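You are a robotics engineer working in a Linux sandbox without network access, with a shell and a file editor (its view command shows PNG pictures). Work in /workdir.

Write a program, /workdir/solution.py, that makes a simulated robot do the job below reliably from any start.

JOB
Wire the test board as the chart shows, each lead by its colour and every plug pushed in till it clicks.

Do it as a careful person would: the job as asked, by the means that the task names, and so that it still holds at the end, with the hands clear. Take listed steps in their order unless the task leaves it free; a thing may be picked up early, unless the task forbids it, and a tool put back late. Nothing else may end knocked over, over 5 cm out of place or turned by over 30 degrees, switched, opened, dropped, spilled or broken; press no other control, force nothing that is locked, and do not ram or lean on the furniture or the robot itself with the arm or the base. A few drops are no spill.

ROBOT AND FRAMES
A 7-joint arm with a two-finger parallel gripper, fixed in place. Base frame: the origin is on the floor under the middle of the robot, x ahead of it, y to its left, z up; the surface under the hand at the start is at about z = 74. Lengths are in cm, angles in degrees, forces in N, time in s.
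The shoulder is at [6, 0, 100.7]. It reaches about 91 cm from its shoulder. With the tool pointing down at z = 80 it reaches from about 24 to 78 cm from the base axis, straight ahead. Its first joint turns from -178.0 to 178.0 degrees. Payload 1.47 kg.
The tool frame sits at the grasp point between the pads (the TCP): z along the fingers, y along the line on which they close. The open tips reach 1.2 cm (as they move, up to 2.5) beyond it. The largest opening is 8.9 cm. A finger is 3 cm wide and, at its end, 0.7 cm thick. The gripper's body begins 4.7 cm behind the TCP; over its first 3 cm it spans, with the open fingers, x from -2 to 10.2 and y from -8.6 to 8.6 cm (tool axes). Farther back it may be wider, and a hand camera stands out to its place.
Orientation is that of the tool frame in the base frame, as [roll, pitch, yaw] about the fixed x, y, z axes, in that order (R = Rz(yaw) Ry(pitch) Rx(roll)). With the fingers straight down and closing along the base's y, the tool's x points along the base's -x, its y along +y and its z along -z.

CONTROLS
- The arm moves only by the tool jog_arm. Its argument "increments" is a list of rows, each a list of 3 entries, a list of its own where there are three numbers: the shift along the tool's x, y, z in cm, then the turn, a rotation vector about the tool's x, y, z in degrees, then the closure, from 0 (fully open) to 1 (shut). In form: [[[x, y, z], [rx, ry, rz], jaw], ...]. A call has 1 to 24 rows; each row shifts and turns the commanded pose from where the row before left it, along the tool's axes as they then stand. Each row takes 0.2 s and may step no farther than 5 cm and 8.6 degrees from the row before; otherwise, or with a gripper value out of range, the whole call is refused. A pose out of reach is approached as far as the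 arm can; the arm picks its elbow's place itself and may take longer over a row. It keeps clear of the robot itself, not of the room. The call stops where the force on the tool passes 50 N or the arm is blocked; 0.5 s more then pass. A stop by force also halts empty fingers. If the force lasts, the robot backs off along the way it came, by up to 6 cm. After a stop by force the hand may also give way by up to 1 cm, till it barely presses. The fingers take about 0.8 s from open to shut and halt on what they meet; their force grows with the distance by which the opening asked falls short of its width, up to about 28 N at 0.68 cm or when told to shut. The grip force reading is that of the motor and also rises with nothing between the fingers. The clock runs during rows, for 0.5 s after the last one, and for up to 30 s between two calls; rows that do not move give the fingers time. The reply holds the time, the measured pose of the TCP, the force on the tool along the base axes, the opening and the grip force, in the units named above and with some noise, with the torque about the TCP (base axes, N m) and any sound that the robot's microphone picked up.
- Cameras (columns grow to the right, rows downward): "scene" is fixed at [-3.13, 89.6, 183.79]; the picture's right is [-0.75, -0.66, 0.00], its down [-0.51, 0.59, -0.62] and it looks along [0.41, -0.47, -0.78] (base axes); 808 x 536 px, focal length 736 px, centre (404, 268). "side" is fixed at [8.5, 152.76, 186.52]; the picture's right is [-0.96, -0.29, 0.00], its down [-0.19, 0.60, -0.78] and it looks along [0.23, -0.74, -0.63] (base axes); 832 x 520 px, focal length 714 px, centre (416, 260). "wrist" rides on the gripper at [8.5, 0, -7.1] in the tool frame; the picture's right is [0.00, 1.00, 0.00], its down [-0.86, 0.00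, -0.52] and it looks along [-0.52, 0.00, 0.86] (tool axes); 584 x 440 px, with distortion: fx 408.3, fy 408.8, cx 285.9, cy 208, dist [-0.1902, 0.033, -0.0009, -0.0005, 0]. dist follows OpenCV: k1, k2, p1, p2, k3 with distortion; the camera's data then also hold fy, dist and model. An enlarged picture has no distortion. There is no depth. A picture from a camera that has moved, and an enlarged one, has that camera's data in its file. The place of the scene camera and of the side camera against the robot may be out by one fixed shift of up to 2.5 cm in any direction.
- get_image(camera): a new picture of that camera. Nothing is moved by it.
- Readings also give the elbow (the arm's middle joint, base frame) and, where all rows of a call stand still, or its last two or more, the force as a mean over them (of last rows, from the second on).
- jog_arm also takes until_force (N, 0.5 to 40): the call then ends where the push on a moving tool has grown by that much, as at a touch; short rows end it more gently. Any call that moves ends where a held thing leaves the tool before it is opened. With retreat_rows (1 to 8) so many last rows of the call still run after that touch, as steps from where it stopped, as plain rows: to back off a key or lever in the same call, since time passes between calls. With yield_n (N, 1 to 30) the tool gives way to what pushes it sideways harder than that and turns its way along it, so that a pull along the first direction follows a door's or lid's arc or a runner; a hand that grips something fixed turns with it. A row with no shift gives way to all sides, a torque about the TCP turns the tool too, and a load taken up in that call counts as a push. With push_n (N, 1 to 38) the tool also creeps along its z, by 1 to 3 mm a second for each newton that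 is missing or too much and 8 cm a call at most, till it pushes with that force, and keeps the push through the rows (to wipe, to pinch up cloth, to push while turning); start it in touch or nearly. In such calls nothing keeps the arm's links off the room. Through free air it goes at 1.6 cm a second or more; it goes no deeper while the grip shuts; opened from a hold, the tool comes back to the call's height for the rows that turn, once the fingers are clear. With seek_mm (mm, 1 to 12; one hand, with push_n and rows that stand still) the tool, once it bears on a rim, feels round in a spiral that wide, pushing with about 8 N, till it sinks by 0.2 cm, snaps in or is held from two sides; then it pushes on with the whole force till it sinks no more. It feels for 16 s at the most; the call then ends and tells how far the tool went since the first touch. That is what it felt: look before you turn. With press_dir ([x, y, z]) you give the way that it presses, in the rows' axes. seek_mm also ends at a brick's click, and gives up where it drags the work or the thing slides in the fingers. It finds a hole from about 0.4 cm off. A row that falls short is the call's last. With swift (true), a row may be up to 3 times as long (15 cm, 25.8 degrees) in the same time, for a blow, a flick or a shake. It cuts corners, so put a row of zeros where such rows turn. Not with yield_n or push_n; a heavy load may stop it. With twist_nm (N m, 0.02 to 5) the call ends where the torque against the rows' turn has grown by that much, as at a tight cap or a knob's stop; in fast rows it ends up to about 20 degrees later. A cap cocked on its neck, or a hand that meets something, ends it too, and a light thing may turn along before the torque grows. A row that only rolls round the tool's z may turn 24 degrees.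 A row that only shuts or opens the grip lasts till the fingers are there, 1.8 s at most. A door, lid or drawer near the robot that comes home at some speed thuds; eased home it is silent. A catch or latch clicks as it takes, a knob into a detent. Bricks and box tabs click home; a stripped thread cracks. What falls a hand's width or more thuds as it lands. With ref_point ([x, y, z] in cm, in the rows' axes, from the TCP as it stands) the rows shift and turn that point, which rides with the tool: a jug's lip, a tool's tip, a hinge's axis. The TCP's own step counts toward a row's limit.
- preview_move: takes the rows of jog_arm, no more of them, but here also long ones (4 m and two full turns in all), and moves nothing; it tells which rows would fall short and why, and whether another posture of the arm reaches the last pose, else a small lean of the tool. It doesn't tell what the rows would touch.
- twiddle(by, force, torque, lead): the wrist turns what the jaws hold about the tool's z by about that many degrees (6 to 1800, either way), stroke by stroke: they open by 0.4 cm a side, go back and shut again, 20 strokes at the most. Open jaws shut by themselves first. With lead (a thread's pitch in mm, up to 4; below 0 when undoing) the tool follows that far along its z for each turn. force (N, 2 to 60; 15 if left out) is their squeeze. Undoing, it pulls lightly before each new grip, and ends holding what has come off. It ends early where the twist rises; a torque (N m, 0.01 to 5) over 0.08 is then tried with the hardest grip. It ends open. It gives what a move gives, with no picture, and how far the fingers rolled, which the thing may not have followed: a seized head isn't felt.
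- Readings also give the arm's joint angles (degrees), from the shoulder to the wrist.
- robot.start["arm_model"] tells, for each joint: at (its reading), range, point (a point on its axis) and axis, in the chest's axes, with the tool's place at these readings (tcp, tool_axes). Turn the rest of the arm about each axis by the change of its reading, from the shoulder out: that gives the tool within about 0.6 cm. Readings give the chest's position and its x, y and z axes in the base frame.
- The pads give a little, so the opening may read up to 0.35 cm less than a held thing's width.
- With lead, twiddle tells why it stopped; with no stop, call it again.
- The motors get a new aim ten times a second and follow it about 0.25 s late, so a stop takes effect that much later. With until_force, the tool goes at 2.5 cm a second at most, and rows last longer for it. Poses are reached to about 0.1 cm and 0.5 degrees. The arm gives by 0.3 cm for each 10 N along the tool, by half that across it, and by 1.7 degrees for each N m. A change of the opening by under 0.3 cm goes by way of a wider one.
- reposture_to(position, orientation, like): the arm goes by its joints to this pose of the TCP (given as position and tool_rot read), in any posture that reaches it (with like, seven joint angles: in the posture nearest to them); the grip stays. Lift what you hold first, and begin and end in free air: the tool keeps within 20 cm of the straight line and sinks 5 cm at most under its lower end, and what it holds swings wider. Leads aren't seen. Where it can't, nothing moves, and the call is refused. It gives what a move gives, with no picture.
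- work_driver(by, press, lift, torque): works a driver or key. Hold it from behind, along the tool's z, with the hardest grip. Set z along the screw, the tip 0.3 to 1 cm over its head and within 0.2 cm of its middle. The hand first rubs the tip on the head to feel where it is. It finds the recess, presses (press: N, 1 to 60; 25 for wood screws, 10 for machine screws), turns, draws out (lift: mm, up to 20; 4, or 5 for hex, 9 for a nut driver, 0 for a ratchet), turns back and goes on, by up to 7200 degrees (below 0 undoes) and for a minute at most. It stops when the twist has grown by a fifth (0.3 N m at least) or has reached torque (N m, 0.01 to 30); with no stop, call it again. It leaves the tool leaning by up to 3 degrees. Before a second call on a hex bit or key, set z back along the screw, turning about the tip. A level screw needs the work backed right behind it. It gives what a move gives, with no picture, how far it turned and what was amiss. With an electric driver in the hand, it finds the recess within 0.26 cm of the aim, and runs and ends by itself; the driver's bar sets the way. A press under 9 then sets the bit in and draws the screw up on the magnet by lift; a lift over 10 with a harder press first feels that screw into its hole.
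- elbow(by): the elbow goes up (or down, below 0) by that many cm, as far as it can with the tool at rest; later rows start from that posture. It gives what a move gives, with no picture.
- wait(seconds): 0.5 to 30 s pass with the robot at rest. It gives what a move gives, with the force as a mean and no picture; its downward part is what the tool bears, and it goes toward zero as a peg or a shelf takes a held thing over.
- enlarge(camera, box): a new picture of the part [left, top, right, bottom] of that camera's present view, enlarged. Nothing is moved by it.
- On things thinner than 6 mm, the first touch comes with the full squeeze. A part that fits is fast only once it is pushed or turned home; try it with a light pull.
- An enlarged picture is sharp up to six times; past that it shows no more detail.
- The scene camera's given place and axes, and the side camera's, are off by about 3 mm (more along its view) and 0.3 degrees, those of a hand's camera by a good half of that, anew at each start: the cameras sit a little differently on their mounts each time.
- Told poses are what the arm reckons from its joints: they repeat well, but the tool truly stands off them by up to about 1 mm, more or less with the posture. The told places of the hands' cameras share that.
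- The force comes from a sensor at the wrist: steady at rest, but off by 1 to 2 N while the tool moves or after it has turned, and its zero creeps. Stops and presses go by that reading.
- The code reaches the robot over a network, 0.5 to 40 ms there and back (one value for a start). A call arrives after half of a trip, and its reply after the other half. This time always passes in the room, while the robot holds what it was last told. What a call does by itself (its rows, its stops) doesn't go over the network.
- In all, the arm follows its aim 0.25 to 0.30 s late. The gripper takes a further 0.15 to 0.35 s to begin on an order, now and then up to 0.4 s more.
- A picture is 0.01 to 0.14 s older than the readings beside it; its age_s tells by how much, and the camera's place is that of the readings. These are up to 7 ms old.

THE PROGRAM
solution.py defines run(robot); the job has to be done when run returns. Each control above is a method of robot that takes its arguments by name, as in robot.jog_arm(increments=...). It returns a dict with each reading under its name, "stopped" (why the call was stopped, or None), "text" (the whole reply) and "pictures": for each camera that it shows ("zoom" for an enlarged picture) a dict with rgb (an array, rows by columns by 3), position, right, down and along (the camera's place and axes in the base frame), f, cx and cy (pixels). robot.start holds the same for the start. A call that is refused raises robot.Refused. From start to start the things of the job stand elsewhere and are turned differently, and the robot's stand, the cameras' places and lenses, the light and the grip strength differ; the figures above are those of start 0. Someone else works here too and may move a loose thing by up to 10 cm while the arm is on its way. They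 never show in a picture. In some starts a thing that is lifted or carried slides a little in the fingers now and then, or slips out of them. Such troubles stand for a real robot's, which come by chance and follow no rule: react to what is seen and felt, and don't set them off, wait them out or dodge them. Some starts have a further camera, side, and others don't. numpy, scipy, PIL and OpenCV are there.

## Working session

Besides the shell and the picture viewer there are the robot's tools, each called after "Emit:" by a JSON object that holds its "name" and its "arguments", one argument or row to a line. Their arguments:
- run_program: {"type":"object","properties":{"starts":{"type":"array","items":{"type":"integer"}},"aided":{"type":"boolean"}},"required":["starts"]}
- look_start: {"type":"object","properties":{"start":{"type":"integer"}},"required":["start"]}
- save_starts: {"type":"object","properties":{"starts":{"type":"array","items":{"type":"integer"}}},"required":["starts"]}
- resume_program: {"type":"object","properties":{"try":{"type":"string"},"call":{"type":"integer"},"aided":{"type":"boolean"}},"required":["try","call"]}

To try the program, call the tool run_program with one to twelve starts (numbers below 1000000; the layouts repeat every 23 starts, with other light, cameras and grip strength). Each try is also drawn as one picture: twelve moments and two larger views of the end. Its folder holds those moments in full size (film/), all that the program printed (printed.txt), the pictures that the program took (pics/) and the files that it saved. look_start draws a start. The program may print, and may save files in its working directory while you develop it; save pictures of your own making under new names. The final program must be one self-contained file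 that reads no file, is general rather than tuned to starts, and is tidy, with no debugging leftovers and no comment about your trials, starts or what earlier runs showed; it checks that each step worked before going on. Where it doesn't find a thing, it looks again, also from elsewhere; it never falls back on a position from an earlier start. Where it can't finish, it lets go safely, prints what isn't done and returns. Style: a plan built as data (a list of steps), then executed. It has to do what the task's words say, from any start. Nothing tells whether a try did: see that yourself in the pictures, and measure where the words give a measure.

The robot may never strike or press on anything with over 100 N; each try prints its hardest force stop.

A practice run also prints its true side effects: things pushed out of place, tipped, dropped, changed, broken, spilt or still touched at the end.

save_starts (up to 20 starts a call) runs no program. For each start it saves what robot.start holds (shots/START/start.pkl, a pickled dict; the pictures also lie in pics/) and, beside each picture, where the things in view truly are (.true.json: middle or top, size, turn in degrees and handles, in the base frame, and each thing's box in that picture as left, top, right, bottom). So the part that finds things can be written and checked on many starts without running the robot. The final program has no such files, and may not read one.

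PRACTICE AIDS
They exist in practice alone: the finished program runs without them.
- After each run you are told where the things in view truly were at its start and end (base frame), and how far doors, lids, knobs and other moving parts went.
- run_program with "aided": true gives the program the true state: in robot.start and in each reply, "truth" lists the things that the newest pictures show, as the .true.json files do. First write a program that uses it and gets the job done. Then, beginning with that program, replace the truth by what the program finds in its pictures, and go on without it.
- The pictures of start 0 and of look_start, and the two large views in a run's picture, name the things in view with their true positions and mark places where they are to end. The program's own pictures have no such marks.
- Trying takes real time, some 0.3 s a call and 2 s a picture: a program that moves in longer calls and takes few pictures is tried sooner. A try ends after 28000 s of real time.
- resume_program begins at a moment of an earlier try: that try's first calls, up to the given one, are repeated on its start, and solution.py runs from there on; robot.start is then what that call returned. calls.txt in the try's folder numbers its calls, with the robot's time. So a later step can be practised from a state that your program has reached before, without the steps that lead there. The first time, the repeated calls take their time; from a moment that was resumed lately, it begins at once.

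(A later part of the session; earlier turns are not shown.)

View /workdir/v/a.png

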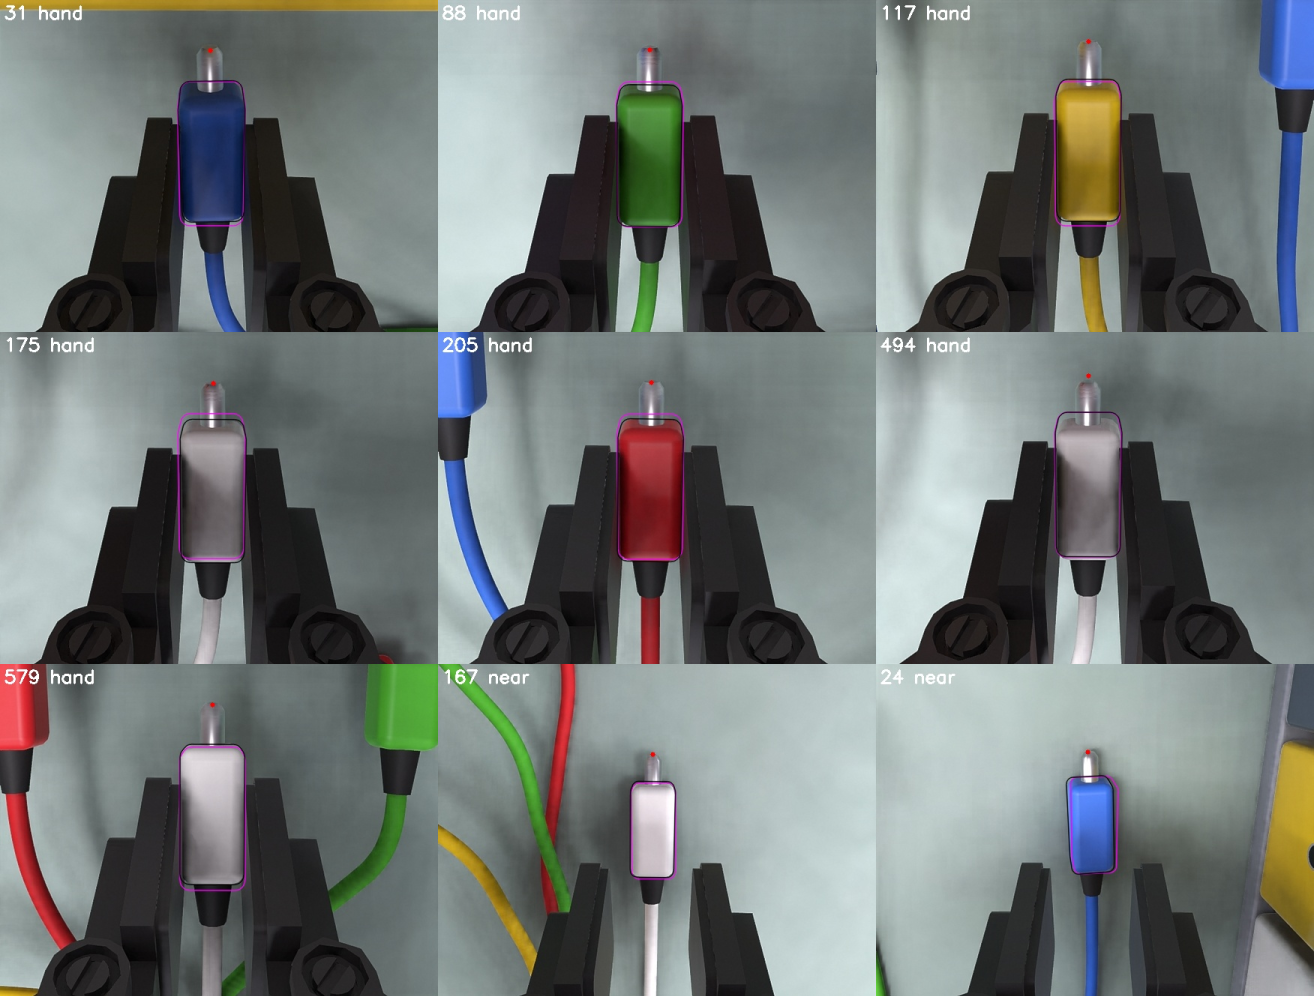

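```bash
cd /workdir && ls && cat build.sh && wc -l src/* && cat src/a_head.py src/b_view.py src/b2_arm.py
```

```text
__pycache__
build.sh
camlib.py
dev.py
devdraw.py
layouts.pkl
lg.sh
lib0.py
mont.py
pics
pr.sh
replay.py
runs
shots
solution.py
src
src_v1
start0
t1.py
t10.py
t11.py
t12.py
t2.py
t3.py
t4.py
t5.py
t6.py
t7.py
t8.py
t9.py
t_coarse.py
t_finger.py
truth.py
v
#!/bin/bash
# build.sh dev [extra]  |  build.sh final
cd /workdir/src
P="a_head.py b_view.py b2_arm.py c_board.py d_leads.py e_grasp.py f_job.py"
if [ "$1" = final ]; then cat $P | grep -v '#DBG' > ../solution.py
else cat $P z_debug.py ${2:+$2.py} | sed 's/#DBG //' > ../solution.py; fi
python3 -m py_compile ../solution.py
  148 src/a_head.py
  137 src/b2_arm.py
   70 src/b_view.py
  138 src/c_board.py
  259 src/d_leads.py
  257 src/e_grasp.py
  423 src/f_job.py
   28 src/x_gather.py
   84 src/z_debug.py
 1544 total
"""Wire the test board: join each device to its controller socket with the lead of its colour.

Lengths are in cm, angles in degrees, forces in N. Once the board is found, everything is
reckoned in its frame: the origin is on the table under the middle of its face, x leads into
the board, y to the left along it, z up. A plug's frame sits in its body, with x toward the pin.
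"""
import functools
import itertools
from dataclasses import dataclass, field

import cv2
import numpy as np
from scipy import ndimage
from scipy.optimize import least_squares, linear_sum_assignment
from scipy.spatial import ConvexHull, cKDTree
from scipy.spatial.transform import Rotation

# The board: each socket's place along it, and its blocks as (right end, left end, height, colour).
SOCKETS = {"SCALE": 23.6, "READER": 17.6, "A": 12.0, "B": 7.5, "C": 3.0, "D": -1.5, "E": -6.0,
           "VALVES": -11.6, "DOOR": -17.6, "LAMP": -23.6}
SOCKET_HEIGHT = 3.95
BLOCKS = {"SCALE": (20.8, 26.4, 8.4, "dark"), "READER": (14.8, 20.4, 10.0, "yellow"),
          "CONTROLLER": (-8.0, 14.0, 9.8, "white"), "VALVES": (-14.4, -8.8, 9.0, "blue"),
          "DOOR": (-20.4, -14.8, 7.8, "red"), "LAMP": (-26.4, -20.8, 8.4, "dark")}
BLOCK_DEPTH = 7.4
BASE_PLATE = ((-0.3, -27.0, 0.0), (8.0, 27.0, 1.2))
LAMP_TOWER = ((1.8, -25.4, 0.0), (5.4, -21.8, 15.0))
CHART_STAND = ((7.5, -28.0, 0.0), (30.0, 28.0, 12.0))
TABLE_HEIGHT_GUESS = 74.0

# The chart: where its rows and columns lie from its table's top left corner, and its tints against the paper.
CHART_ROWS = 3.0 + 4.75 * np.arange(5)
CHART_LABEL, CHART_STRIPE, CHART_LETTER = (1.1, 12.0), (15.0, 29.0), (32.0, 37.4)
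CHART_LETTER_SCALE, LETTER_HEIGHT = 1.57, 5.95
DEVICE_TINTS = {"SCALE": (0.4, 0.44, 0.53), "READER": (1.0, 0.9, 0.28), "VALVES": (0.3, 0.52, 0.88),
                "DOOR": (0.82, 0.32, 0.3), "LAMP": (0.26, 0.27, 0.29)}
LEAD_TINTS = {"red": (0.95, 0.24, 0.25), "yellow": (1.03, 0.95, 0.28), "green": (0.4, 0.85, 0.3),
              "blue": (0.28, 0.52, 1.0), "white": (1.03, 1.05, 1.08)}

# The leads.
COLOURS = ("red", "yellow", "green", "blue", "white")
HUES = {"red": 0.0, "yellow": 47.0, "green": 108.0, "blue": 222.0}
CONTRASTS = {"red": (1, -0.8, -0.2), "yellow": (0.7, 0.3, -1), "green": (-0.4, 1.2, -0.9), "blue": (-1, -0.2, 1.2),
             "white": (2.6, -2.2, 0)}
TABLE_TINT = np.array([0.55, 0.63, 0.59])
LEAD_ZONE = ((-34.0, -52.0, -1.0), (12.0, 52.0, 8.0))
BODY = np.array([1.5, 0.7, 0.7])  # half sizes
BODY_ROUNDING = 0.22
PIN_LENGTH, PIN_RADIUS = 0.9, 0.28
BOOT_LENGTH, BOOT_RADIUS = 1.0, 0.42
CABLE_LENGTH, CABLE_RADIUS = 36.0, 0.21

# The hand, in the tool frame.
FULL_OPENING = 8.9
FINGER_TIP, FINGER_HALF_WIDTH, FINGER_THICKNESS = 2.45, 1.55, 0.7
OPEN_TIP_CORNER = np.array([1.55, 5.18, 1.05])
RELEASE_OPENING = 2.5

# The work: where the wrist camera stands and what it aims at for a survey of the leads.
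SURVEY = [((-17, 27, 32), (-14, 27, 0)), ((-3, 13, 32), (-13, 13, 0)), ((-18, 0, 32), (-14, 0, 0)),
          ((-3, -13, 32), (-13, -13, 0)), ((-17, -27, 32), (-14, -27, 0))]
SAFE_HEIGHT, CARRY_HEIGHT, DANGLE_HEIGHT = 20.0, 6.5, 46.0
RAKE_HEIGHT, RAKE_END = 0.15, -8.0
STRETCH = 25.0  # a free end nearer than this to the seated one is pushed off by the stiff cable
MOST_ROUNDS = 45

X, Y, Z = np.eye(3)


class Trouble(Exception):
    """A step did not work out."""


# ---------------------------------------------------------------- geometry

def unit(v):
    return v / np.linalg.norm(v, axis=-1, keepdims=True)


def wrap(degrees):
    return (degrees + 180) % 360 - 180


def turn(axis, degrees):
    """The rotation matrix about an axis, by so many degrees for each unit of its length."""
    return cv2.Rodrigues(np.asarray(axis, float) * np.radians(degrees))[0]


def hand_axes(heading, lean, roll=0.0):
    """Tool axes with the fingers down and the camera ahead; a lean swings the tips forward."""
    return turn(Z, heading) @ turn(X, roll) @ turn(Y, -lean) @ np.diag([1.0, -1.0, -1.0])


def grid(xs, ys, zs):
    """All points with these coordinates, as an array of shape (len(xs), len(ys), len(zs), 3)."""
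    return np.stack(np.meshgrid(xs, ys, zs, indexing="ij"), axis=-1).astype(float)


def box_corners(box):
    return grid(*zip(*box)).reshape(-1, 3)


def box_distance(points, box):
    """The distance of each point from an axis-parallel box; below zero inside it."""
    beyond = np.maximum(np.array(box[0]) - points, points - np.array(box[1]))
    return np.linalg.norm(np.maximum(beyond, 0), axis=-1) + np.minimum(beyond.max(axis=-1), 0)


@dataclass
class Pose:
    p: np.ndarray = field(default_factory=lambda: np.zeros(3))
    R: np.ndarray = field(default_factory=lambda: np.eye(3))

    def __matmul__(self, other):
        return Pose(self.p + self.R @ other.p, self.R @ other.R)

    def inverse(self):
        return Pose(-self.R.T @ self.p, self.R.T)

    def apply(self, points):
        return np.asarray(points) @ self.R.T + self.p

    def local(self, points):
        return (np.asarray(points) - self.p) @ self.R

    def shifted(self, shift):
        return Pose(self.p + shift, self.R)

    @property
    def heading(self):
        return np.degrees(np.arctan2(self.R[1, 0], self.R[0, 0]))

    @property
    def pitch(self):
        return np.degrees(np.arcsin(self.R[2, 0]))


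BOARD_BOXES = [((0.0, right, 0.0), (BLOCK_DEPTH, left, height))
               for right, left, height, _ in BLOCKS.values()] + [BASE_PLATE, LAMP_TOWER, CHART_STAND]
CHART_SHEET = ((-1.5, -28.0, 0.0), (12.0, 28.0, 32.0))
CHART = Pose(np.array([9.5, 0.0, 10.8]), turn(Y, 30))  # roughly: its lower edge, with z up the sheet


def seat(socket):
    """The pose of a plug that is pushed home in this socket."""
    return Pose(np.array([-BODY[0], SOCKETS[socket], SOCKET_HEIGHT]))


# ---------------------------------------------------------------- pictures

class View:
    """A picture with its camera, whose pose is given in some frame."""

    def __init__(self, picture, frame=Pose(), offset=np.zeros(3)):
        axes = np.array([picture["right"], picture["down"], picture["along"]], float).T
        self.camera = frame.inverse() @ Pose(np.array(picture["position"]) + axes @ offset, axes)
        self.rgb = np.asarray(picture["rgb"], np.float32)
        self.K = np.array([[picture["f"], 0, picture["cx"]],
                           [0, picture.get("fy", picture["f"]), picture["cy"]], [0, 0, 1.0]])
        self.dist = np.array(picture.get("dist", np.zeros(5)), float)

    def project(self, points):
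        q = self.camera.local(points)
        x, y = np.moveaxis(q[..., :2] / np.maximum(q[..., 2:], 1e-3), -1, 0)
        k1, k2, p1, p2, k3 = self.dist
        r2 = np.minimum(x * x + y * y, 2.0)
        radial = 1 + r2 * (k1 + r2 * (k2 + r2 * k3))
        u = x * radial + 2 * p1 * x * y + p2 * (r2 + 2 * x * x)
        v = y * radial + 2 * p2 * x * y + p1 * (r2 + 2 * y * y)
        pixels = np.stack([u, v], axis=-1) * self.K.diagonal()[:2] + self.K[:2, 2]
        return np.clip(pixels, -1e4, 1e4)

    def sample(self, image, points, outside=np.nan):
        """The values of a one-channel image where these points appear."""
        u, v = np.moveaxis(self.project(points), -1, 0)
        return ndimage.map_coordinates(image, [v, u], order=1, cval=outside, output=np.float32)

    def colours(self, points, outside=np.nan):
        return np.stack([self.sample(self.rgb[..., c], points, outside) for c in range(3)], axis=-1)

    def rays(self, pixels):
        flat = cv2.undistortPoints(np.asarray(pixels, float).reshape(-1, 1, 2), self.K, self.dist)
        return np.c_[flat.reshape(-1, 2), np.ones(len(flat))] @ self.camera.R.T

    def cover(self, point_sets):
        """A mask of the pixels that the convex hulls of these point sets cover."""
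        mask = np.zeros(self.rgb.shape[:2], np.uint8)
        for points in point_sets:
            cv2.fillConvexPoly(mask, cv2.convexHull(np.round(self.project(points)).astype(np.int32)), 1)
        return mask > 0


def smooth(image, sigma):
    return cv2.GaussianBlur(np.asarray(image, np.float32), (0, 0), sigma)


def ramp(values, low, high):
    return np.clip((values - low) / (high - low), 0, 1).astype(np.float32)


def hue_maps(rgb):
    """How surely each pixel has each strong colour, and its saturation; rgb is near 1 for white."""
    hue, saturation, value = cv2.split(cv2.cvtColor(np.asarray(rgb, np.float32), cv2.COLOR_RGB2HSV))
    strong = ramp(saturation, 0.25, 0.48) * ramp(value, 0.12, 0.25)
    maps = {colour: strong * ramp(np.abs((hue - middle + 180) % 360 - 180), 26, 18)
            for colour, middle in HUES.items()}
    return maps, saturation, value


def plain_colour_maps(view):
    """Colour maps that need nothing but the picture."""
    maps, saturation, value = hue_maps(smooth(view.rgb, 0.7) / 255)
    level = np.median(value)
    maps["white"] = ramp(saturation, 0.25, 0.15) * ramp(value, min(0.9 * level, 0.55), min(1.2 * level, 0.7))
    maps["dark"] = ramp(value, 0.85 * level, 0.65 * level) * ramp(saturation, 0.6, 0.45)
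    return maps




# ---------------------------------------------------------------- the arm

class Kinematics:
    """The arm's joints, for telling what it can reach with its elbow up."""

    def __init__(self, start):
        model = start["arm_model"]
        chest = Pose(np.array(start["chest position"]), np.array(start["chest axes"]).T)
        self.rest, self.range = np.array(model["at"]), np.array(model["range"])
        self.points, self.axes = chest.apply(model["point"]), unit(np.array(model["axis"]) @ chest.R.T)
        self.tool = tool_pose(start)
        self.shoulder = self.points[0]

    def forward(self, joints):
        link, points, axes = Pose(), [], []
        for point, axis, angle in zip(self.points, self.axes, joints - self.rest):
            points.append(link.apply(point))
            axes.append(link.R @ axis)
            R = turn(axis, angle)
            link = link @ Pose(point - R @ point, R)
        return link @ self.tool, np.array(points), np.array(axes)

    def azimuth(self, point):
        return np.degrees(np.arctan2(*(point - self.shoulder)[1::-1]))

    def twist(self, pose):
        """How far the hand is turned away from facing outward from the shoulder."""
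        return wrap(np.degrees(np.arctan2(pose.R[0, 1], -pose.R[1, 1])) - self.azimuth(pose.p))

    def solve(self, pose):
        """Joint angles for a pose, with room left at every joint, or None."""
        joints = np.array([self.azimuth(pose.p), 10, 0, 100, 0, 60, -self.twist(pose)], float)
        for _ in range(60):
            tool, points, axes = self.forward(joints)
            error = np.r_[(pose.p - tool.p) / 30, Rotation.from_matrix(pose.R @ tool.R.T).as_rotvec()]
            if np.abs(error).max() < 1e-3:
                room = np.minimum(joints - self.range[:, 0], self.range[:, 1] - joints)
                return joints if room.min() > 6 and joints[3] > 22 else None
            J = np.r_[np.cross(axes, tool.p - points).T / 30, axes.T]
            J[:, 2] *= 0.15
            step = np.degrees(J.T @ np.linalg.solve(J @ J.T + 1e-3 * np.eye(6), error))
            joints += step * min(1.0, 15 / np.abs(step).max())
        return None


def tool_pose(reading):
    return Pose(np.array(reading["position"], float),
                Rotation.from_euler("xyz", reading["tool_rot"], degrees=True).as_matrix())


class Arm:
    """Moves and pictures, with all poses given in the board's frame."""

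    def __init__(self, robot):
        self.robot, self.reading = robot, robot.start
        self.kinematics = Kinematics(robot.start)
        self.frame = Pose()
        self.camera_offset = np.zeros(3)
        self.jaw = 0.0
        self.sounds = []

    @property
    def pose(self):
        return self.frame.inverse() @ tool_pose(self.reading)

    @property
    def opening(self):
        return self.reading["opening"]

    def reaches(self, pose):
        return self.kinematics.solve(self.frame @ pose) is not None

    def call(self, control, **arguments):
        """Run a control; returns why it stopped early, if it did."""
        try:
            self.reading = getattr(self.robot, control)(**arguments)
        except self.robot.Refused as refusal:
            raise Trouble(f"the robot refused {control}: {refusal}")
        if self.reading.get("heard"):
            self.sounds.append(str(self.reading["heard"]))
        return self.reading["stopped"]

    def path(self, start, goal, step):
        """Poses along a straight move whose turn does not pass the wrist's stop."""
        a, b = self.frame @ start, self.frame @ goal
        swing = (self.kinematics.twist(b) - self.kinematics.twist(a)
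                 + wrap(self.kinematics.azimuth(b.p) - self.kinematics.azimuth(a.p)))
        if Rotation.from_matrix(start.R.T @ goal.R).magnitude() < np.radians(30):
            swing = 0.0
        tilt = Rotation.from_matrix(start.R.T @ turn(Z, -swing) @ goal.R).as_rotvec(degrees=True)
        count = int(max(np.linalg.norm(goal.p - start.p) / step, (abs(swing) + np.linalg.norm(tilt)) / 7.5)) + 1
        return [Pose(start.p + share * (goal.p - start.p), turn(Z, share * swing) @ start.R @ turn(tilt, share))
                for share in np.arange(1, count + 1) / count]

    def move(self, *goals, step=4.0, **options):
        """Go through these poses in straight lines; returns why it stopped early, if it did."""
        poses = [self.pose]
        for goal in goals:
            poses += self.path(poses[-1], goal, step)
        steps = [before.inverse() @ after for before, after in zip(poses, poses[1:])]
        rows = [[s.p.tolist(), Rotation.from_matrix(s.R).as_rotvec(degrees=True).tolist(), self.jaw] for s in steps]
        for first in range(0, len(rows), 24):
            stopped = self.call("jog_arm", increments=rows[first:first + 24], **options)
            if stopped:
                return stopped
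        return None

    def stay(self, rows=1, **options):
        return self.call("jog_arm", increments=[[[0, 0, 0], [0, 0, 0], self.jaw]] * rows, **options)

    def set_opening(self, opening):
        self.jaw = float(np.clip(1 - opening / FULL_OPENING, 0, 1))
        return self.stay()

    def travel(self, goal):
        """Take the empty hand through free air, ending with the elbow up."""
        pose = self.frame @ goal
        joints = self.kinematics.solve(pose)
        if joints is None:
            raise Trouble("a pose is out of reach")
        if np.abs(joints - self.reading["joint angles"]).max() > 25:
            try:
                self.call("reposture_to", position=pose.p.tolist(), like=joints.tolist(),
                          orientation=Rotation.from_matrix(pose.R).as_euler("xyz", degrees=True).tolist())
                return
            except Trouble:
                pass
        stopped = self.move(goal)
        if stopped:
            raise Trouble(f"the arm was stopped on its way: {stopped}")

    def picture(self, box=None):
        if box is None:
            return self.robot.get_image(camera="wrist")["pictures"]["wrist"]
        return self.robot.enlarge(camera="wrist", box=[int(edge) for edge in box])["pictures"]["zoom"]
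```

```bash
cd /workdir && cat src/c_board.py
```

```text
# ---------------------------------------------------------------- finding the board

def match_block_tops(views, around, span, cell, headings):
    """Search near a pose for the row of coloured block tops; returns (score, board pose)."""
    maps = [plain_colour_maps(view) for view in views]
    reach = int(28 / cell)
    steps = np.arange(-int(span / cell) - reach, int(span / cell) + reach + 1) * cell
    offsets = grid(*[np.arange(-reach, reach + 1) * cell] * 2, [0.0])[:, :, 0]
    tops = []
    for _, _, height, colour in BLOCKS.values():
        points = around.apply(grid(steps, steps, [height])[:, :, 0])
        tops.append(np.max([v.sample(m[colour], points, 0.0) for v, m in zip(views, maps)], axis=0))
    best = (0.0, around)
    for heading in headings:
        x, y, _ = np.moveaxis(offsets @ turn(Z, heading), -1, 0)
        total = 0.0
        for top, (right, left, _, colour) in zip(tops, BLOCKS.values()):
            inside = (x > 0) & (x < BLOCK_DEPTH) & (y > right) & (y < left)
            share = cv2.matchTemplate(top, (inside / inside.sum()).astype(np.float32), cv2.TM_CCORR)
            if colour != "dark":
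                behind = (x > BLOCK_DEPTH) & (x < BLOCK_DEPTH + 1.5) & (y > right) & (y < left)
                share -= 0.3 * cv2.matchTemplate(top, (behind / behind.sum()).astype(np.float32), cv2.TM_CCORR)
            total = total + np.log(np.maximum(share, 0) + (0.5 if colour == "dark" else 0.05))
        i, j = np.unravel_index(np.argmax(total), total.shape)
        score = np.exp(total[i, j] / len(BLOCKS))
        if score > best[0]:
            best = (score, around @ Pose(np.array([steps[i + reach], steps[j + reach], 0.0]), turn(Z, heading)))
    return best




def camera_offset(picture, tool):
    """How far the wrist camera sits from its told place, from the open fingertips; or None."""
    view = View(picture, tool)
    shade = np.log(smooth(view.rgb.mean(axis=-1), 0.8) + 10)
    steps = np.arange(-70, 71) * 0.02
    out, ahead, _ = np.moveaxis(grid(steps[45:-45], steps[45:-45], [0])[:, :, 0], -1, 0)
    kernels = [np.sign(across) * (np.abs(across) < 0.11) * (along < -0.04) for across, along in ((out, ahead), (ahead, out))]
    corners, pixels = [], []
    for side in (-1, 1):
        corner = OPEN_TIP_CORNER * [1, side, 1]
        points = corner + grid([0], side * steps, steps)[0]
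        patch = view.sample(shade, points, 0.0)
        edges = [cv2.filter2D(patch, -1, (k / np.abs(k).sum() * 2).astype(np.float32)) for k in kernels]
        best = np.unravel_index(np.argmax((edges[0] + edges[1] + np.minimum(*edges))[30:-30, 30:-30]), (81, 81))
        if min(edge[30:, 30:][best] for edge in edges) < 0.35:
            return None
        corners.append(corner)
        pixels.append(view.project(points[30:, 30:][best]))
    fit = least_squares(lambda offset: (View(picture, tool, offset).project(corners) - pixels).ravel(), np.zeros(3))
    return fit.x if np.abs(fit.fun).max() < 1.5 and np.abs(fit.x).max() < 0.6 else None


def find_sockets(view, board, span):
    """The pixels of the sockets in view, each sought within span of where this board pose puts it."""
    cell = 0.04
    steps = np.arange(-span - 0.5, span + 0.5, cell)
    radius = np.hypot(*np.mgrid[-11:12, -11:12]) * cell
    ring, hole = (radius > 0.3) & (radius < 0.42), radius < 0.22
    kernel = (ring / ring.sum() - hole / hole.sum()).astype(np.float32)
    shade = np.log(smooth(view.rgb.mean(axis=-1), 0.5) + 15)
    found = {}
    for name, place in SOCKETS.items():
        points = board.apply(grid([0], place + steps, SOCKET_HEIGHT + steps)[0])
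        patch = view.sample(shade, points)
        if not np.isnan(patch).any():
            response = cv2.matchTemplate(patch, kernel, cv2.TM_CCOEFF)
            i, j = np.unravel_index(np.argmax(response), response.shape)
            if response[i, j] > 0.12:
                found[name] = view.project(points[i + 11, j + 11])
    return found


def fit_board(views):
    """The board's pose from its sockets, in the views' frame; returns (sockets that agree, pose)."""
    def pose(v):
        return Pose(v[:3], turn(Z, v[3]))

    def errors(v, seen):
        return np.array([view.project(pose(v).apply([0, SOCKETS[name], SOCKET_HEIGHT])) - pixel
                         for view, name, pixel in seen]).reshape(-1, 2)

    values = np.zeros(4)
    for span in (1.0, 0.3):
        seen = [(view, *item) for view in views for item in find_sockets(view, pose(values), span).items()]
        if len(seen) < 5:
            return set(), Pose()
        values = least_squares(lambda v: errors(v, seen).ravel(), values, loss="soft_l1", f_scale=0.7).x
    close = np.linalg.norm(errors(values, seen), axis=-1) < 2.5
    return {name for (_, name, _), good in zip(seen, close) if good}, pose(values)


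def read_chart(view, face_views):
    """The chart's rows as (device, lead colour, controller socket), or None if they are unclear."""
    cell = 0.1
    up, left, _ = np.moveaxis(grid(np.arange(33, -4, -cell), np.arange(29, -29, -cell), [0])[:, :, 0], -1, 0)
    sheet = view.colours(CHART.apply(np.stack([0 * up, left, up], axis=-1)), 0.0)
    found = []
    for scale in np.arange(0.86, 1.13, 0.02):
        pattern = np.ones((int(25 * scale / cell), int(38.5 * scale / cell)), np.float32)
        for row in CHART_ROWS:
            for span in (CHART_LABEL, CHART_LETTER):
                pattern[tuple(slice(*np.int32(np.array(edges) * scale / cell)) for edges in ((row - 1.9, row + 1.9), span))] = 0
        _, score, _, (x, y) = cv2.minMaxLoc(cv2.matchTemplate(sheet.min(axis=-1), pattern, cv2.TM_CCOEFF_NORMED))
        found.append((score, scale, x, y))
    score, scale, x, y = max(found)
    if score < 0.45:
        return None
    sheet = cv2.resize(sheet[y:, x:], None, fx=1 / scale, fy=1 / scale)

    def part(top, bottom, span):
        return sheet[int(top / cell):int(bottom / cell), int(span[0] / cell):int(span[1] / cell)]

    def mismatch(patch, tints):
        tint = np.median(patch, axis=(0, 1)) / np.median(part(0, 25, CHART_STRIPE), axis=(0, 1))
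        return [np.linalg.norm(tint - other) for other in tints.values()]

    letters = {}
    for face, letter in itertools.product(face_views, "ABCDE"):
        steps = np.arange(20, -21, -1) * cell / CHART_LETTER_SCALE
        patch = face.colours(grid([0], SOCKETS[letter] + steps[7:-7], LETTER_HEIGHT + steps[2:-2])[0]).mean(axis=-1).T
        if not np.isnan(patch).any():
            letters.setdefault(letter, []).append(-patch)
    if len(letters) < 5:
        return None
    devices = [mismatch(part(row - 1.6, row + 1.6, CHART_LABEL), DEVICE_TINTS) for row in CHART_ROWS]
    leads = [mismatch(part(row + 0.3, row + 0.8, CHART_STRIPE), LEAD_TINTS) for row in CHART_ROWS]
    sockets = [[-max(cv2.matchTemplate(part(row - 2.5, row + 2.5, CHART_LETTER).mean(axis=-1), patch,
                                       cv2.TM_CCOEFF_NORMED).max() for patch in patches)
                for patches in letters.values()] for row in CHART_ROWS]
    columns = []
    for costs, names in ((devices, DEVICE_TINTS), (leads, LEAD_TINTS), (sockets, letters)):
        _, order = linear_sum_assignment(costs)
        if np.sum(order != np.argmin(costs, axis=1)) > 1:
            return None
        columns.append([list(names)[i] for i in order])
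    return list(zip(*columns))
```

```bash
cd /workdir && cat src/d_leads.py
```

```text
# ---------------------------------------------------------------- finding the leads

def hand_parts(opening):
    """The corners of the hand's convex parts, in the tool frame: first those that the camera sees."""
    gap, parts = opening / 2, []
    for side in (-1, 1):
        plate = ((-FINGER_HALF_WIDTH, gap, -1.6), (FINGER_HALF_WIDTH, gap + FINGER_THICKNESS, FINGER_TIP))
        rib = ((-0.9, gap, -2.4), (0.9, gap + 1.3, 1.55))
        link = [(x, gap + y, z) for x in (-0.7, 0.7) for y, z in ((0, -2.2), (1.5, -1.3), (5.1, -4.3), (5.1, -5.4), (0, -5.4))]
        parts += [corners * [1, side, 1] for corners in (box_corners(plate), box_corners(rib), np.array(link))]
    body = [(x * reach, y, z) for x in (-1, 1) for y in (-5.1, 5.1) for reach, z in ((2.8, -4.7), (3.8, -15))]
    camera = [(x, y, z) for y in (-1.4, 1.4) for x, z in ((9.5, -6.6), (10.8, -8.7), (8.8, -9.9), (2, -11), (2, -8.5))]
    return parts + [np.array(body), np.array(camera), box_corners(((-5.5, -3, -12), (0, 3, -8.2))),
                    box_corners(((-5.5, -5.5, -32), (5.5, 5.5, -15)))]


class LeadView(View):
    """A wrist picture with a map for each lead colour; what the hand or the board hides is unknown."""

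    def __init__(self, picture, frame, offset, tool, opening, holding=False):
        super().__init__(picture, frame, offset)
        self.pixels_per_cm = self.K[0, 0] / max(self.camera.p[2], 8.0)
        self.hand = self.cover([tool.apply(part) for part in hand_parts(opening)[:6]])
        board = self.cover([box_corners(box) for box in BOARD_BOXES])
        self.hidden = cv2.dilate(np.uint8(board), np.ones((5, 5))) | cv2.dilate(np.uint8(self.hand), np.ones((9, 9)))
        rgb = smooth(self.rgb, 0.6)
        table = self.cover([grid((x, x + 4), (y, y + 6), [0]).reshape(-1, 3)
                            for x in range(-21, -1, 4) for y in range(-42, 42, 6)]) & (self.hidden == 0)
        tint = np.median(rgb[table if table.sum() > 2000 else ~self.hand], axis=0)
        self.even = rgb * (TABLE_TINT / np.maximum(tint, 1)).astype(np.float32)
        self.maps, saturation, value = hue_maps(self.even)
        pale = smooth(self.contrast("white"), 0.7)
        ground = self.widely(np.where(self.hidden, 9, pale),
                             lambda small: ndimage.maximum_filter(ndimage.minimum_filter(small, 15) * (small < 0.6), 17))
        warm = cv2.dilate(np.maximum(self.maps["red"], self.maps["yellow"]), np.ones((5, 5)))
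        self.maps["white"] = (ramp(pale - np.maximum(ground, 0.04), 0.07, 0.17) * ramp(saturation, 0.24, 0.14)
                              * ramp(value, 0.45, 0.6) * (1 - warm))
        self.maps["any"] = np.max(list(self.maps.values()), axis=0)
        self.maps["dark"] = ramp(value, 0.42, 0.28)
        bulk = np.max([self.widely(np.maximum(self.maps[colour], self.maps["white"]) * (self.hidden == 0),
                                   lambda small: ndimage.maximum_filter(smooth(small, 4.8), 13)) for colour in HUES], axis=0)
        self.bulky = (bulk > 0.72) & (self.maps["any"] > 0.5) & (self.hidden == 0)
        if holding:
            self.hidden[:] = 0

    def widely(self, image, action):
        """The image with a wide filter run over a copy that has four pixels to the centimetre."""
        shrink = 4 / self.pixels_per_cm
        small = cv2.resize(image.astype(np.float32), None, fx=shrink, fy=shrink, interpolation=cv2.INTER_AREA)
        return cv2.resize(action(small), image.shape[::-1])

    def read(self, name, points):
        """A map's values at these points, or NaN where they are out of sight."""
        return np.where(self.sample(self.hidden, points, 1.0) > 0, np.nan, self.sample(self.maps[name], points))

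    def contrast(self, colour):
        """An image that is bright for this colour and mixes evenly across its edges."""
        return self.even @ np.array(CONTRASTS[colour], np.float32)


def mean_seen(values, unseen, axis=None):
    """The mean of the values that are not NaN, drawn toward `unseen` where there are few."""
    return (np.nansum(values, axis) + 0.5 * unseen) / (np.sum(~np.isnan(values), axis) + 0.5)


def plug_scores(views, colour, centres, axes):
    """How much the pictures look like a plug of this colour at each of these poses."""
    def at(name, xs, ys):
        points = centres[:, None] + np.einsum("nij,kj->nki", axes, grid(xs, ys, [0]).reshape(-1, 3))
        return np.concatenate([view.read(name, points) for view in views], axis=1)

    body = (np.linspace(-1.25, 1.25, 5), (-0.45, 0, 0.45))
    inside = mean_seen(0.6 * at(colour, *body) + 0.4 * at("any", *body), 0, 1)
    outside = mean_seen(np.c_[at(colour, (-1, 0, 1), (-1.35, 1.35)), at(colour, (-2.1, 2.1), (-0.7, 0.7))], 0.5, 1)
    boot = mean_seen(at("dark", (-1.85, -2.15), [0]), 0.3, 1) - 0.5 * mean_seen(at("dark", (1.85, 2.15), [0]), 0.3, 1)
    cable = mean_seen(at(colour, (-2.9, -3.3), [0]), 0.3, 1) - mean_seen(at(colour, (2.9, 3.3), [0]), 0.3, 1)
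    return inside - outside + 0.3 * boot + 0.15 * cable


def body_surface():
    """Points on the rounded corners of a plug's body."""
    shares = np.linspace(0, 1, 4)
    octant = unit(grid(shares, shares, shares).reshape(-1, 3)[1:])
    return (box_corners(((-1,) * 3, (1,) * 3))[:, None] * (BODY - BODY_ROUNDING + BODY_ROUNDING * octant)).reshape(-1, 3)


BODY_SURFACE = body_surface()


def outline_edges(view, colour, pose, span, count=56):
    """Points on a plug's outline, their normals in the picture, and the edge pixels found near them."""
    pixels = view.project(pose.apply(BODY_SURFACE))
    ring = cv2.convexHull(pixels.astype(np.float32), returnPoints=False).ravel()
    ring = np.r_[ring, ring[0]]
    length = np.r_[0, np.cumsum(np.linalg.norm(np.diff(pixels[ring], axis=0), axis=1))]
    marks = (np.arange(count) + 0.5) * length[-1] / count
    points = np.stack([np.interp(marks, length, values) for values in BODY_SURFACE[ring].T], axis=1)
    normals = unit(np.diff(pixels[ring], axis=0)[np.searchsorted(length, marks) - 1] @ [[0, -1], [1, 0]])
    scale = view.K[0, 0] / np.linalg.norm(pose.p - view.camera.p)
    steps = np.arange(-span * scale - 2, span * scale + 2.1, 0.5)
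    lines = view.project(pose.apply(points))[:, None] + steps[:, None] * normals[:, None]

    def profile(image, outside):
        return ndimage.map_coordinates(image, [lines[..., 1], lines[..., 0]], order=1, cval=outside, output=np.float32)

    own = profile(view.maps[colour], 0.0)
    fall = -ndimage.gaussian_filter1d(profile(view.contrast(colour), 0.0), 2.0, axis=1, order=1, mode="nearest")
    gate = ndimage.maximum_filter1d(own, 13, axis=1) * (1.2 - ndimage.minimum_filter1d(own, 13, axis=1))
    best = np.argmax(fall * gate * np.exp(-0.5 * (steps / steps[-1]) ** 2), axis=1)
    rows = np.arange(count)
    good = ((fall * gate)[rows, best] > 0.012) & (best > 0) & (best < len(steps) - 1)
    good &= profile(view.hidden, 1.0).max(axis=1) == 0
    return points[good], normals[good] / scale, lines[rows, best][good]


def fit_plug(views, colour, start, spread, spans=(0.5, 0.3, 0.15)):
    """Fit a plug's outline; spread is how far it may shift along its own axes and turn about them.

    Returns the pose and the number of outline points that agree with it."""
    def pose(v):
        return start @ Pose(v[:3], turn(v[3:], 1.0))

    def errors(v):
        here = pose(v)
        return np.concatenate([np.sum((view.project(here.apply(points)) - pixels) * normals, axis=1)
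                               for view, (points, normals, pixels) in zip(views, edges)])

    values, spread = np.zeros(6), np.array(spread, float)
    for span in spans:
        edges = [outline_edges(view, colour, pose(values), span) for view in views]
        for _ in range(2):
            weights = 0.35 / np.hypot(errors(values), 0.2 * span)
            values = least_squares(lambda v: np.r_[errors(v) * weights, v / spread], values, x_scale=spread, max_nfev=4).x
    return pose(values), int(np.sum(np.abs(errors(values)) < 0.08))


def fit_lying(views, colour, start):
    """Fit a loose plug: flat on the table, unless the pictures clearly show it raised or tilted."""
    raised, support = fit_plug(views, colour, start, (1, 1, 0.5, 8, 6, 15))
    flat, flat_support = fit_plug(views, colour, Pose(np.r_[raised.p[:2], BODY[2]], turn(Z, raised.heading)),
                                  (1, 1, 0.02, 0.5, 0.5, 15), (0.3, 0.15))
    if raised.p[2] < BODY[2] + 0.1 or support < 1.15 * flat_support + 3:
        return flat, flat_support
    return raised, support


@dataclass
class Plug:
    colour: str
    pose: Pose
    socket: str = None

    def points(self):
        """Points all over it, pin and boot included."""
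        body = grid(np.linspace(-1.35, 1.35, 7), (-0.5, 0, 0.5), (-0.5, 0.5)).reshape(-1, 3)
        return self.pose.apply(np.r_[body, grid((-2.3, -1.8, 1.8, 2.2), [0], [0]).reshape(-1, 3)])


def find_seated(views):
    """The plugs that stick in sockets."""
    found = []
    for socket in SOCKETS:
        pose = seat(socket)
        score, colour = max((plug_scores(views, c, pose.p[None], pose.R[None])[0], c) for c in COLOURS)
        if score > 0.7:
            found.append(Plug(colour, pose, socket))
    return found


def find_loose(views, colour, seated, clutter):
    """The loose plugs of one colour."""
    plugs = [plug for plug in seated if plug.colour == colour]
    if len(plugs) > 1:
        return []
    headings = np.array([turn(Z, heading) for heading in range(0, 360, 12)])
    heights = np.array([0.7, 1.1, 1.6, 2.2, 3.0, 4.0, 5.0])
    shifts = grid((-0.5, 0, 0.5), (-0.5, 0, 0.5), [0]).reshape(-1, 3)
    seeds = []
    for view in views:
        solid = smooth(view.maps[colour] * (view.hidden == 0), 0.4 * view.pixels_per_cm)
        peaks = (solid > 0.48) & (solid == ndimage.maximum_filter(solid, int(1.5 * view.pixels_per_cm)))
        for row, column in np.argwhere(peaks):
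            ray = view.rays([column, row])[0]
            line = view.camera.p + ray * ((heights - view.camera.p[2]) / ray[2])[:, None]
            if box_distance(line[0], LEAD_ZONE) < 0:
                backing = mean_seen(np.array([v.read(colour, line) for v in views]), 0, 0) - 0.04 * heights
                seeds.append((solid[row, column] + backing.max(), line[np.argsort(-backing)[:3]]))
    tried, found = [], []
    for _, line in sorted(seeds, key=lambda seed: -seed[0])[:30]:
        if any(np.linalg.norm(line[0] - point) < 0.8 for point in tried):
            continue
        tried.append(line[0])
        centres = np.repeat((line[:, None] + shifts).reshape(-1, 3), len(headings), axis=0)
        axes = np.tile(headings, (len(centres) // len(headings), 1, 1))
        scores = plug_scores(views, colour, centres, axes) - 0.03 * centres[:, 2]
        best = np.argmax(scores)
        if scores[best] > 0.7 and all(np.linalg.norm(centres[best] - pose.p) > 1.0 for _, pose in found):
            pose, support = fit_lying(views, colour, Pose(centres[best], axes[best]))
            score = plug_scores(views, colour, pose.p[None], pose.R[None])[0]
            if score > (0.8 if clutter.query(pose.p)[0] > 2.5 else 1.1) and support >= 15:
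                found.append((score, pose))
    for _, pose in sorted(found, key=lambda item: -item[0]):
        if len(plugs) < 2 and all(np.linalg.norm(pose.p - plug.pose.p) > 1.3 for plug in plugs):
            plugs.append(Plug(colour, pose))
    return [plug for plug in plugs if plug.socket is None]


def trace_cable(views, colour, plugs):
    """Points along the middle of a cable: each ridge pixel is put at the height where the views agree."""
    heights = np.arange(CABLE_RADIUS, 6.5, 0.15)
    bodies = [plug.pose.apply(BODY_SURFACE * 1.15) for plug in plugs if plug.colour == colour]
    ridges = [smooth(view.maps[colour], 0.13 * view.pixels_per_cm) for view in views]
    cloud = []
    for view, ridge in zip(views, ridges):
        depth = smooth(ndimage.distance_transform_edt(ridge > 0.35), 0.7)
        crest = (depth > 0.9) & (depth >= ndimage.maximum_filter(depth, 3) - 0.25) & (view.hidden == 0) & ~view.cover(bodies)
        pixels = np.argwhere(crest)[::2, ::-1]
        if len(pixels):
            rays = view.rays(pixels)
            lines = view.camera.p + rays[:, None] * ((heights - view.camera.p[2]) / rays[:, 2:])[..., None]
            votes = np.array([np.fmax(other.sample(other_ridge, lines), 0.6 * other.read("any", lines))
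                              + 0 * other.read(colour, lines)
                              for other, other_ridge in zip(views, ridges) if other is not view])
            agreement = mean_seen(votes, 0.5, 0) - 0.03 * heights
            best = np.argmax(agreement, axis=1)
            cloud.append(lines[np.arange(len(lines)), best][agreement.max(axis=1) > 0.4])
    cloud = np.concatenate(cloud + [np.zeros((0, 3))])
    cloud = cloud[box_distance(cloud, LEAD_ZONE) < 0]
    if len(cloud) < 10:
        return cloud
    _, neighbours = cKDTree(cloud[:, :2]).query(cloud[:, :2], 10)
    cloud = cloud[np.abs(cloud[:, 2] - np.median(cloud[neighbours, 2], axis=1)) < 0.35]
    cloud = cloud[cKDTree(cloud).query_ball_point(cloud, 0.6, return_length=True) >= 4]
    return cloud[np.unique(np.round(cloud / 0.25), axis=0, return_index=True)[1]]


def find_clutter(views):
    """Points on coloured things that are too bulky to belong to a lead."""
    points = [np.full((1, 3), 1e3)]
    for view in views:
        if view.bulky[::5, ::5].any():
            rays = view.rays(5 * np.argwhere(view.bulky[::5, ::5])[:, ::-1])
            points.append(view.camera.p + rays * (1.5 - view.camera.p[2]) / rays[:, 2:])
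    return np.concatenate(points)


class Scene:
    """The plugs and cables that a set of pictures shows."""

    def __init__(self, views):
        self.clutter = find_clutter(views)
        clutter = cKDTree(self.clutter)
        self.seated = find_seated(views)
        self.loose = [plug for colour in COLOURS for plug in find_loose(views, colour, self.seated, clutter)]
        self.plugs = self.seated + self.loose
        traces = {colour: trace_cable(views, colour, self.plugs) for colour in COLOURS}
        self.cables = {colour: points[clutter.query(points)[0] > 1.5] for colour, points in traces.items()}
```

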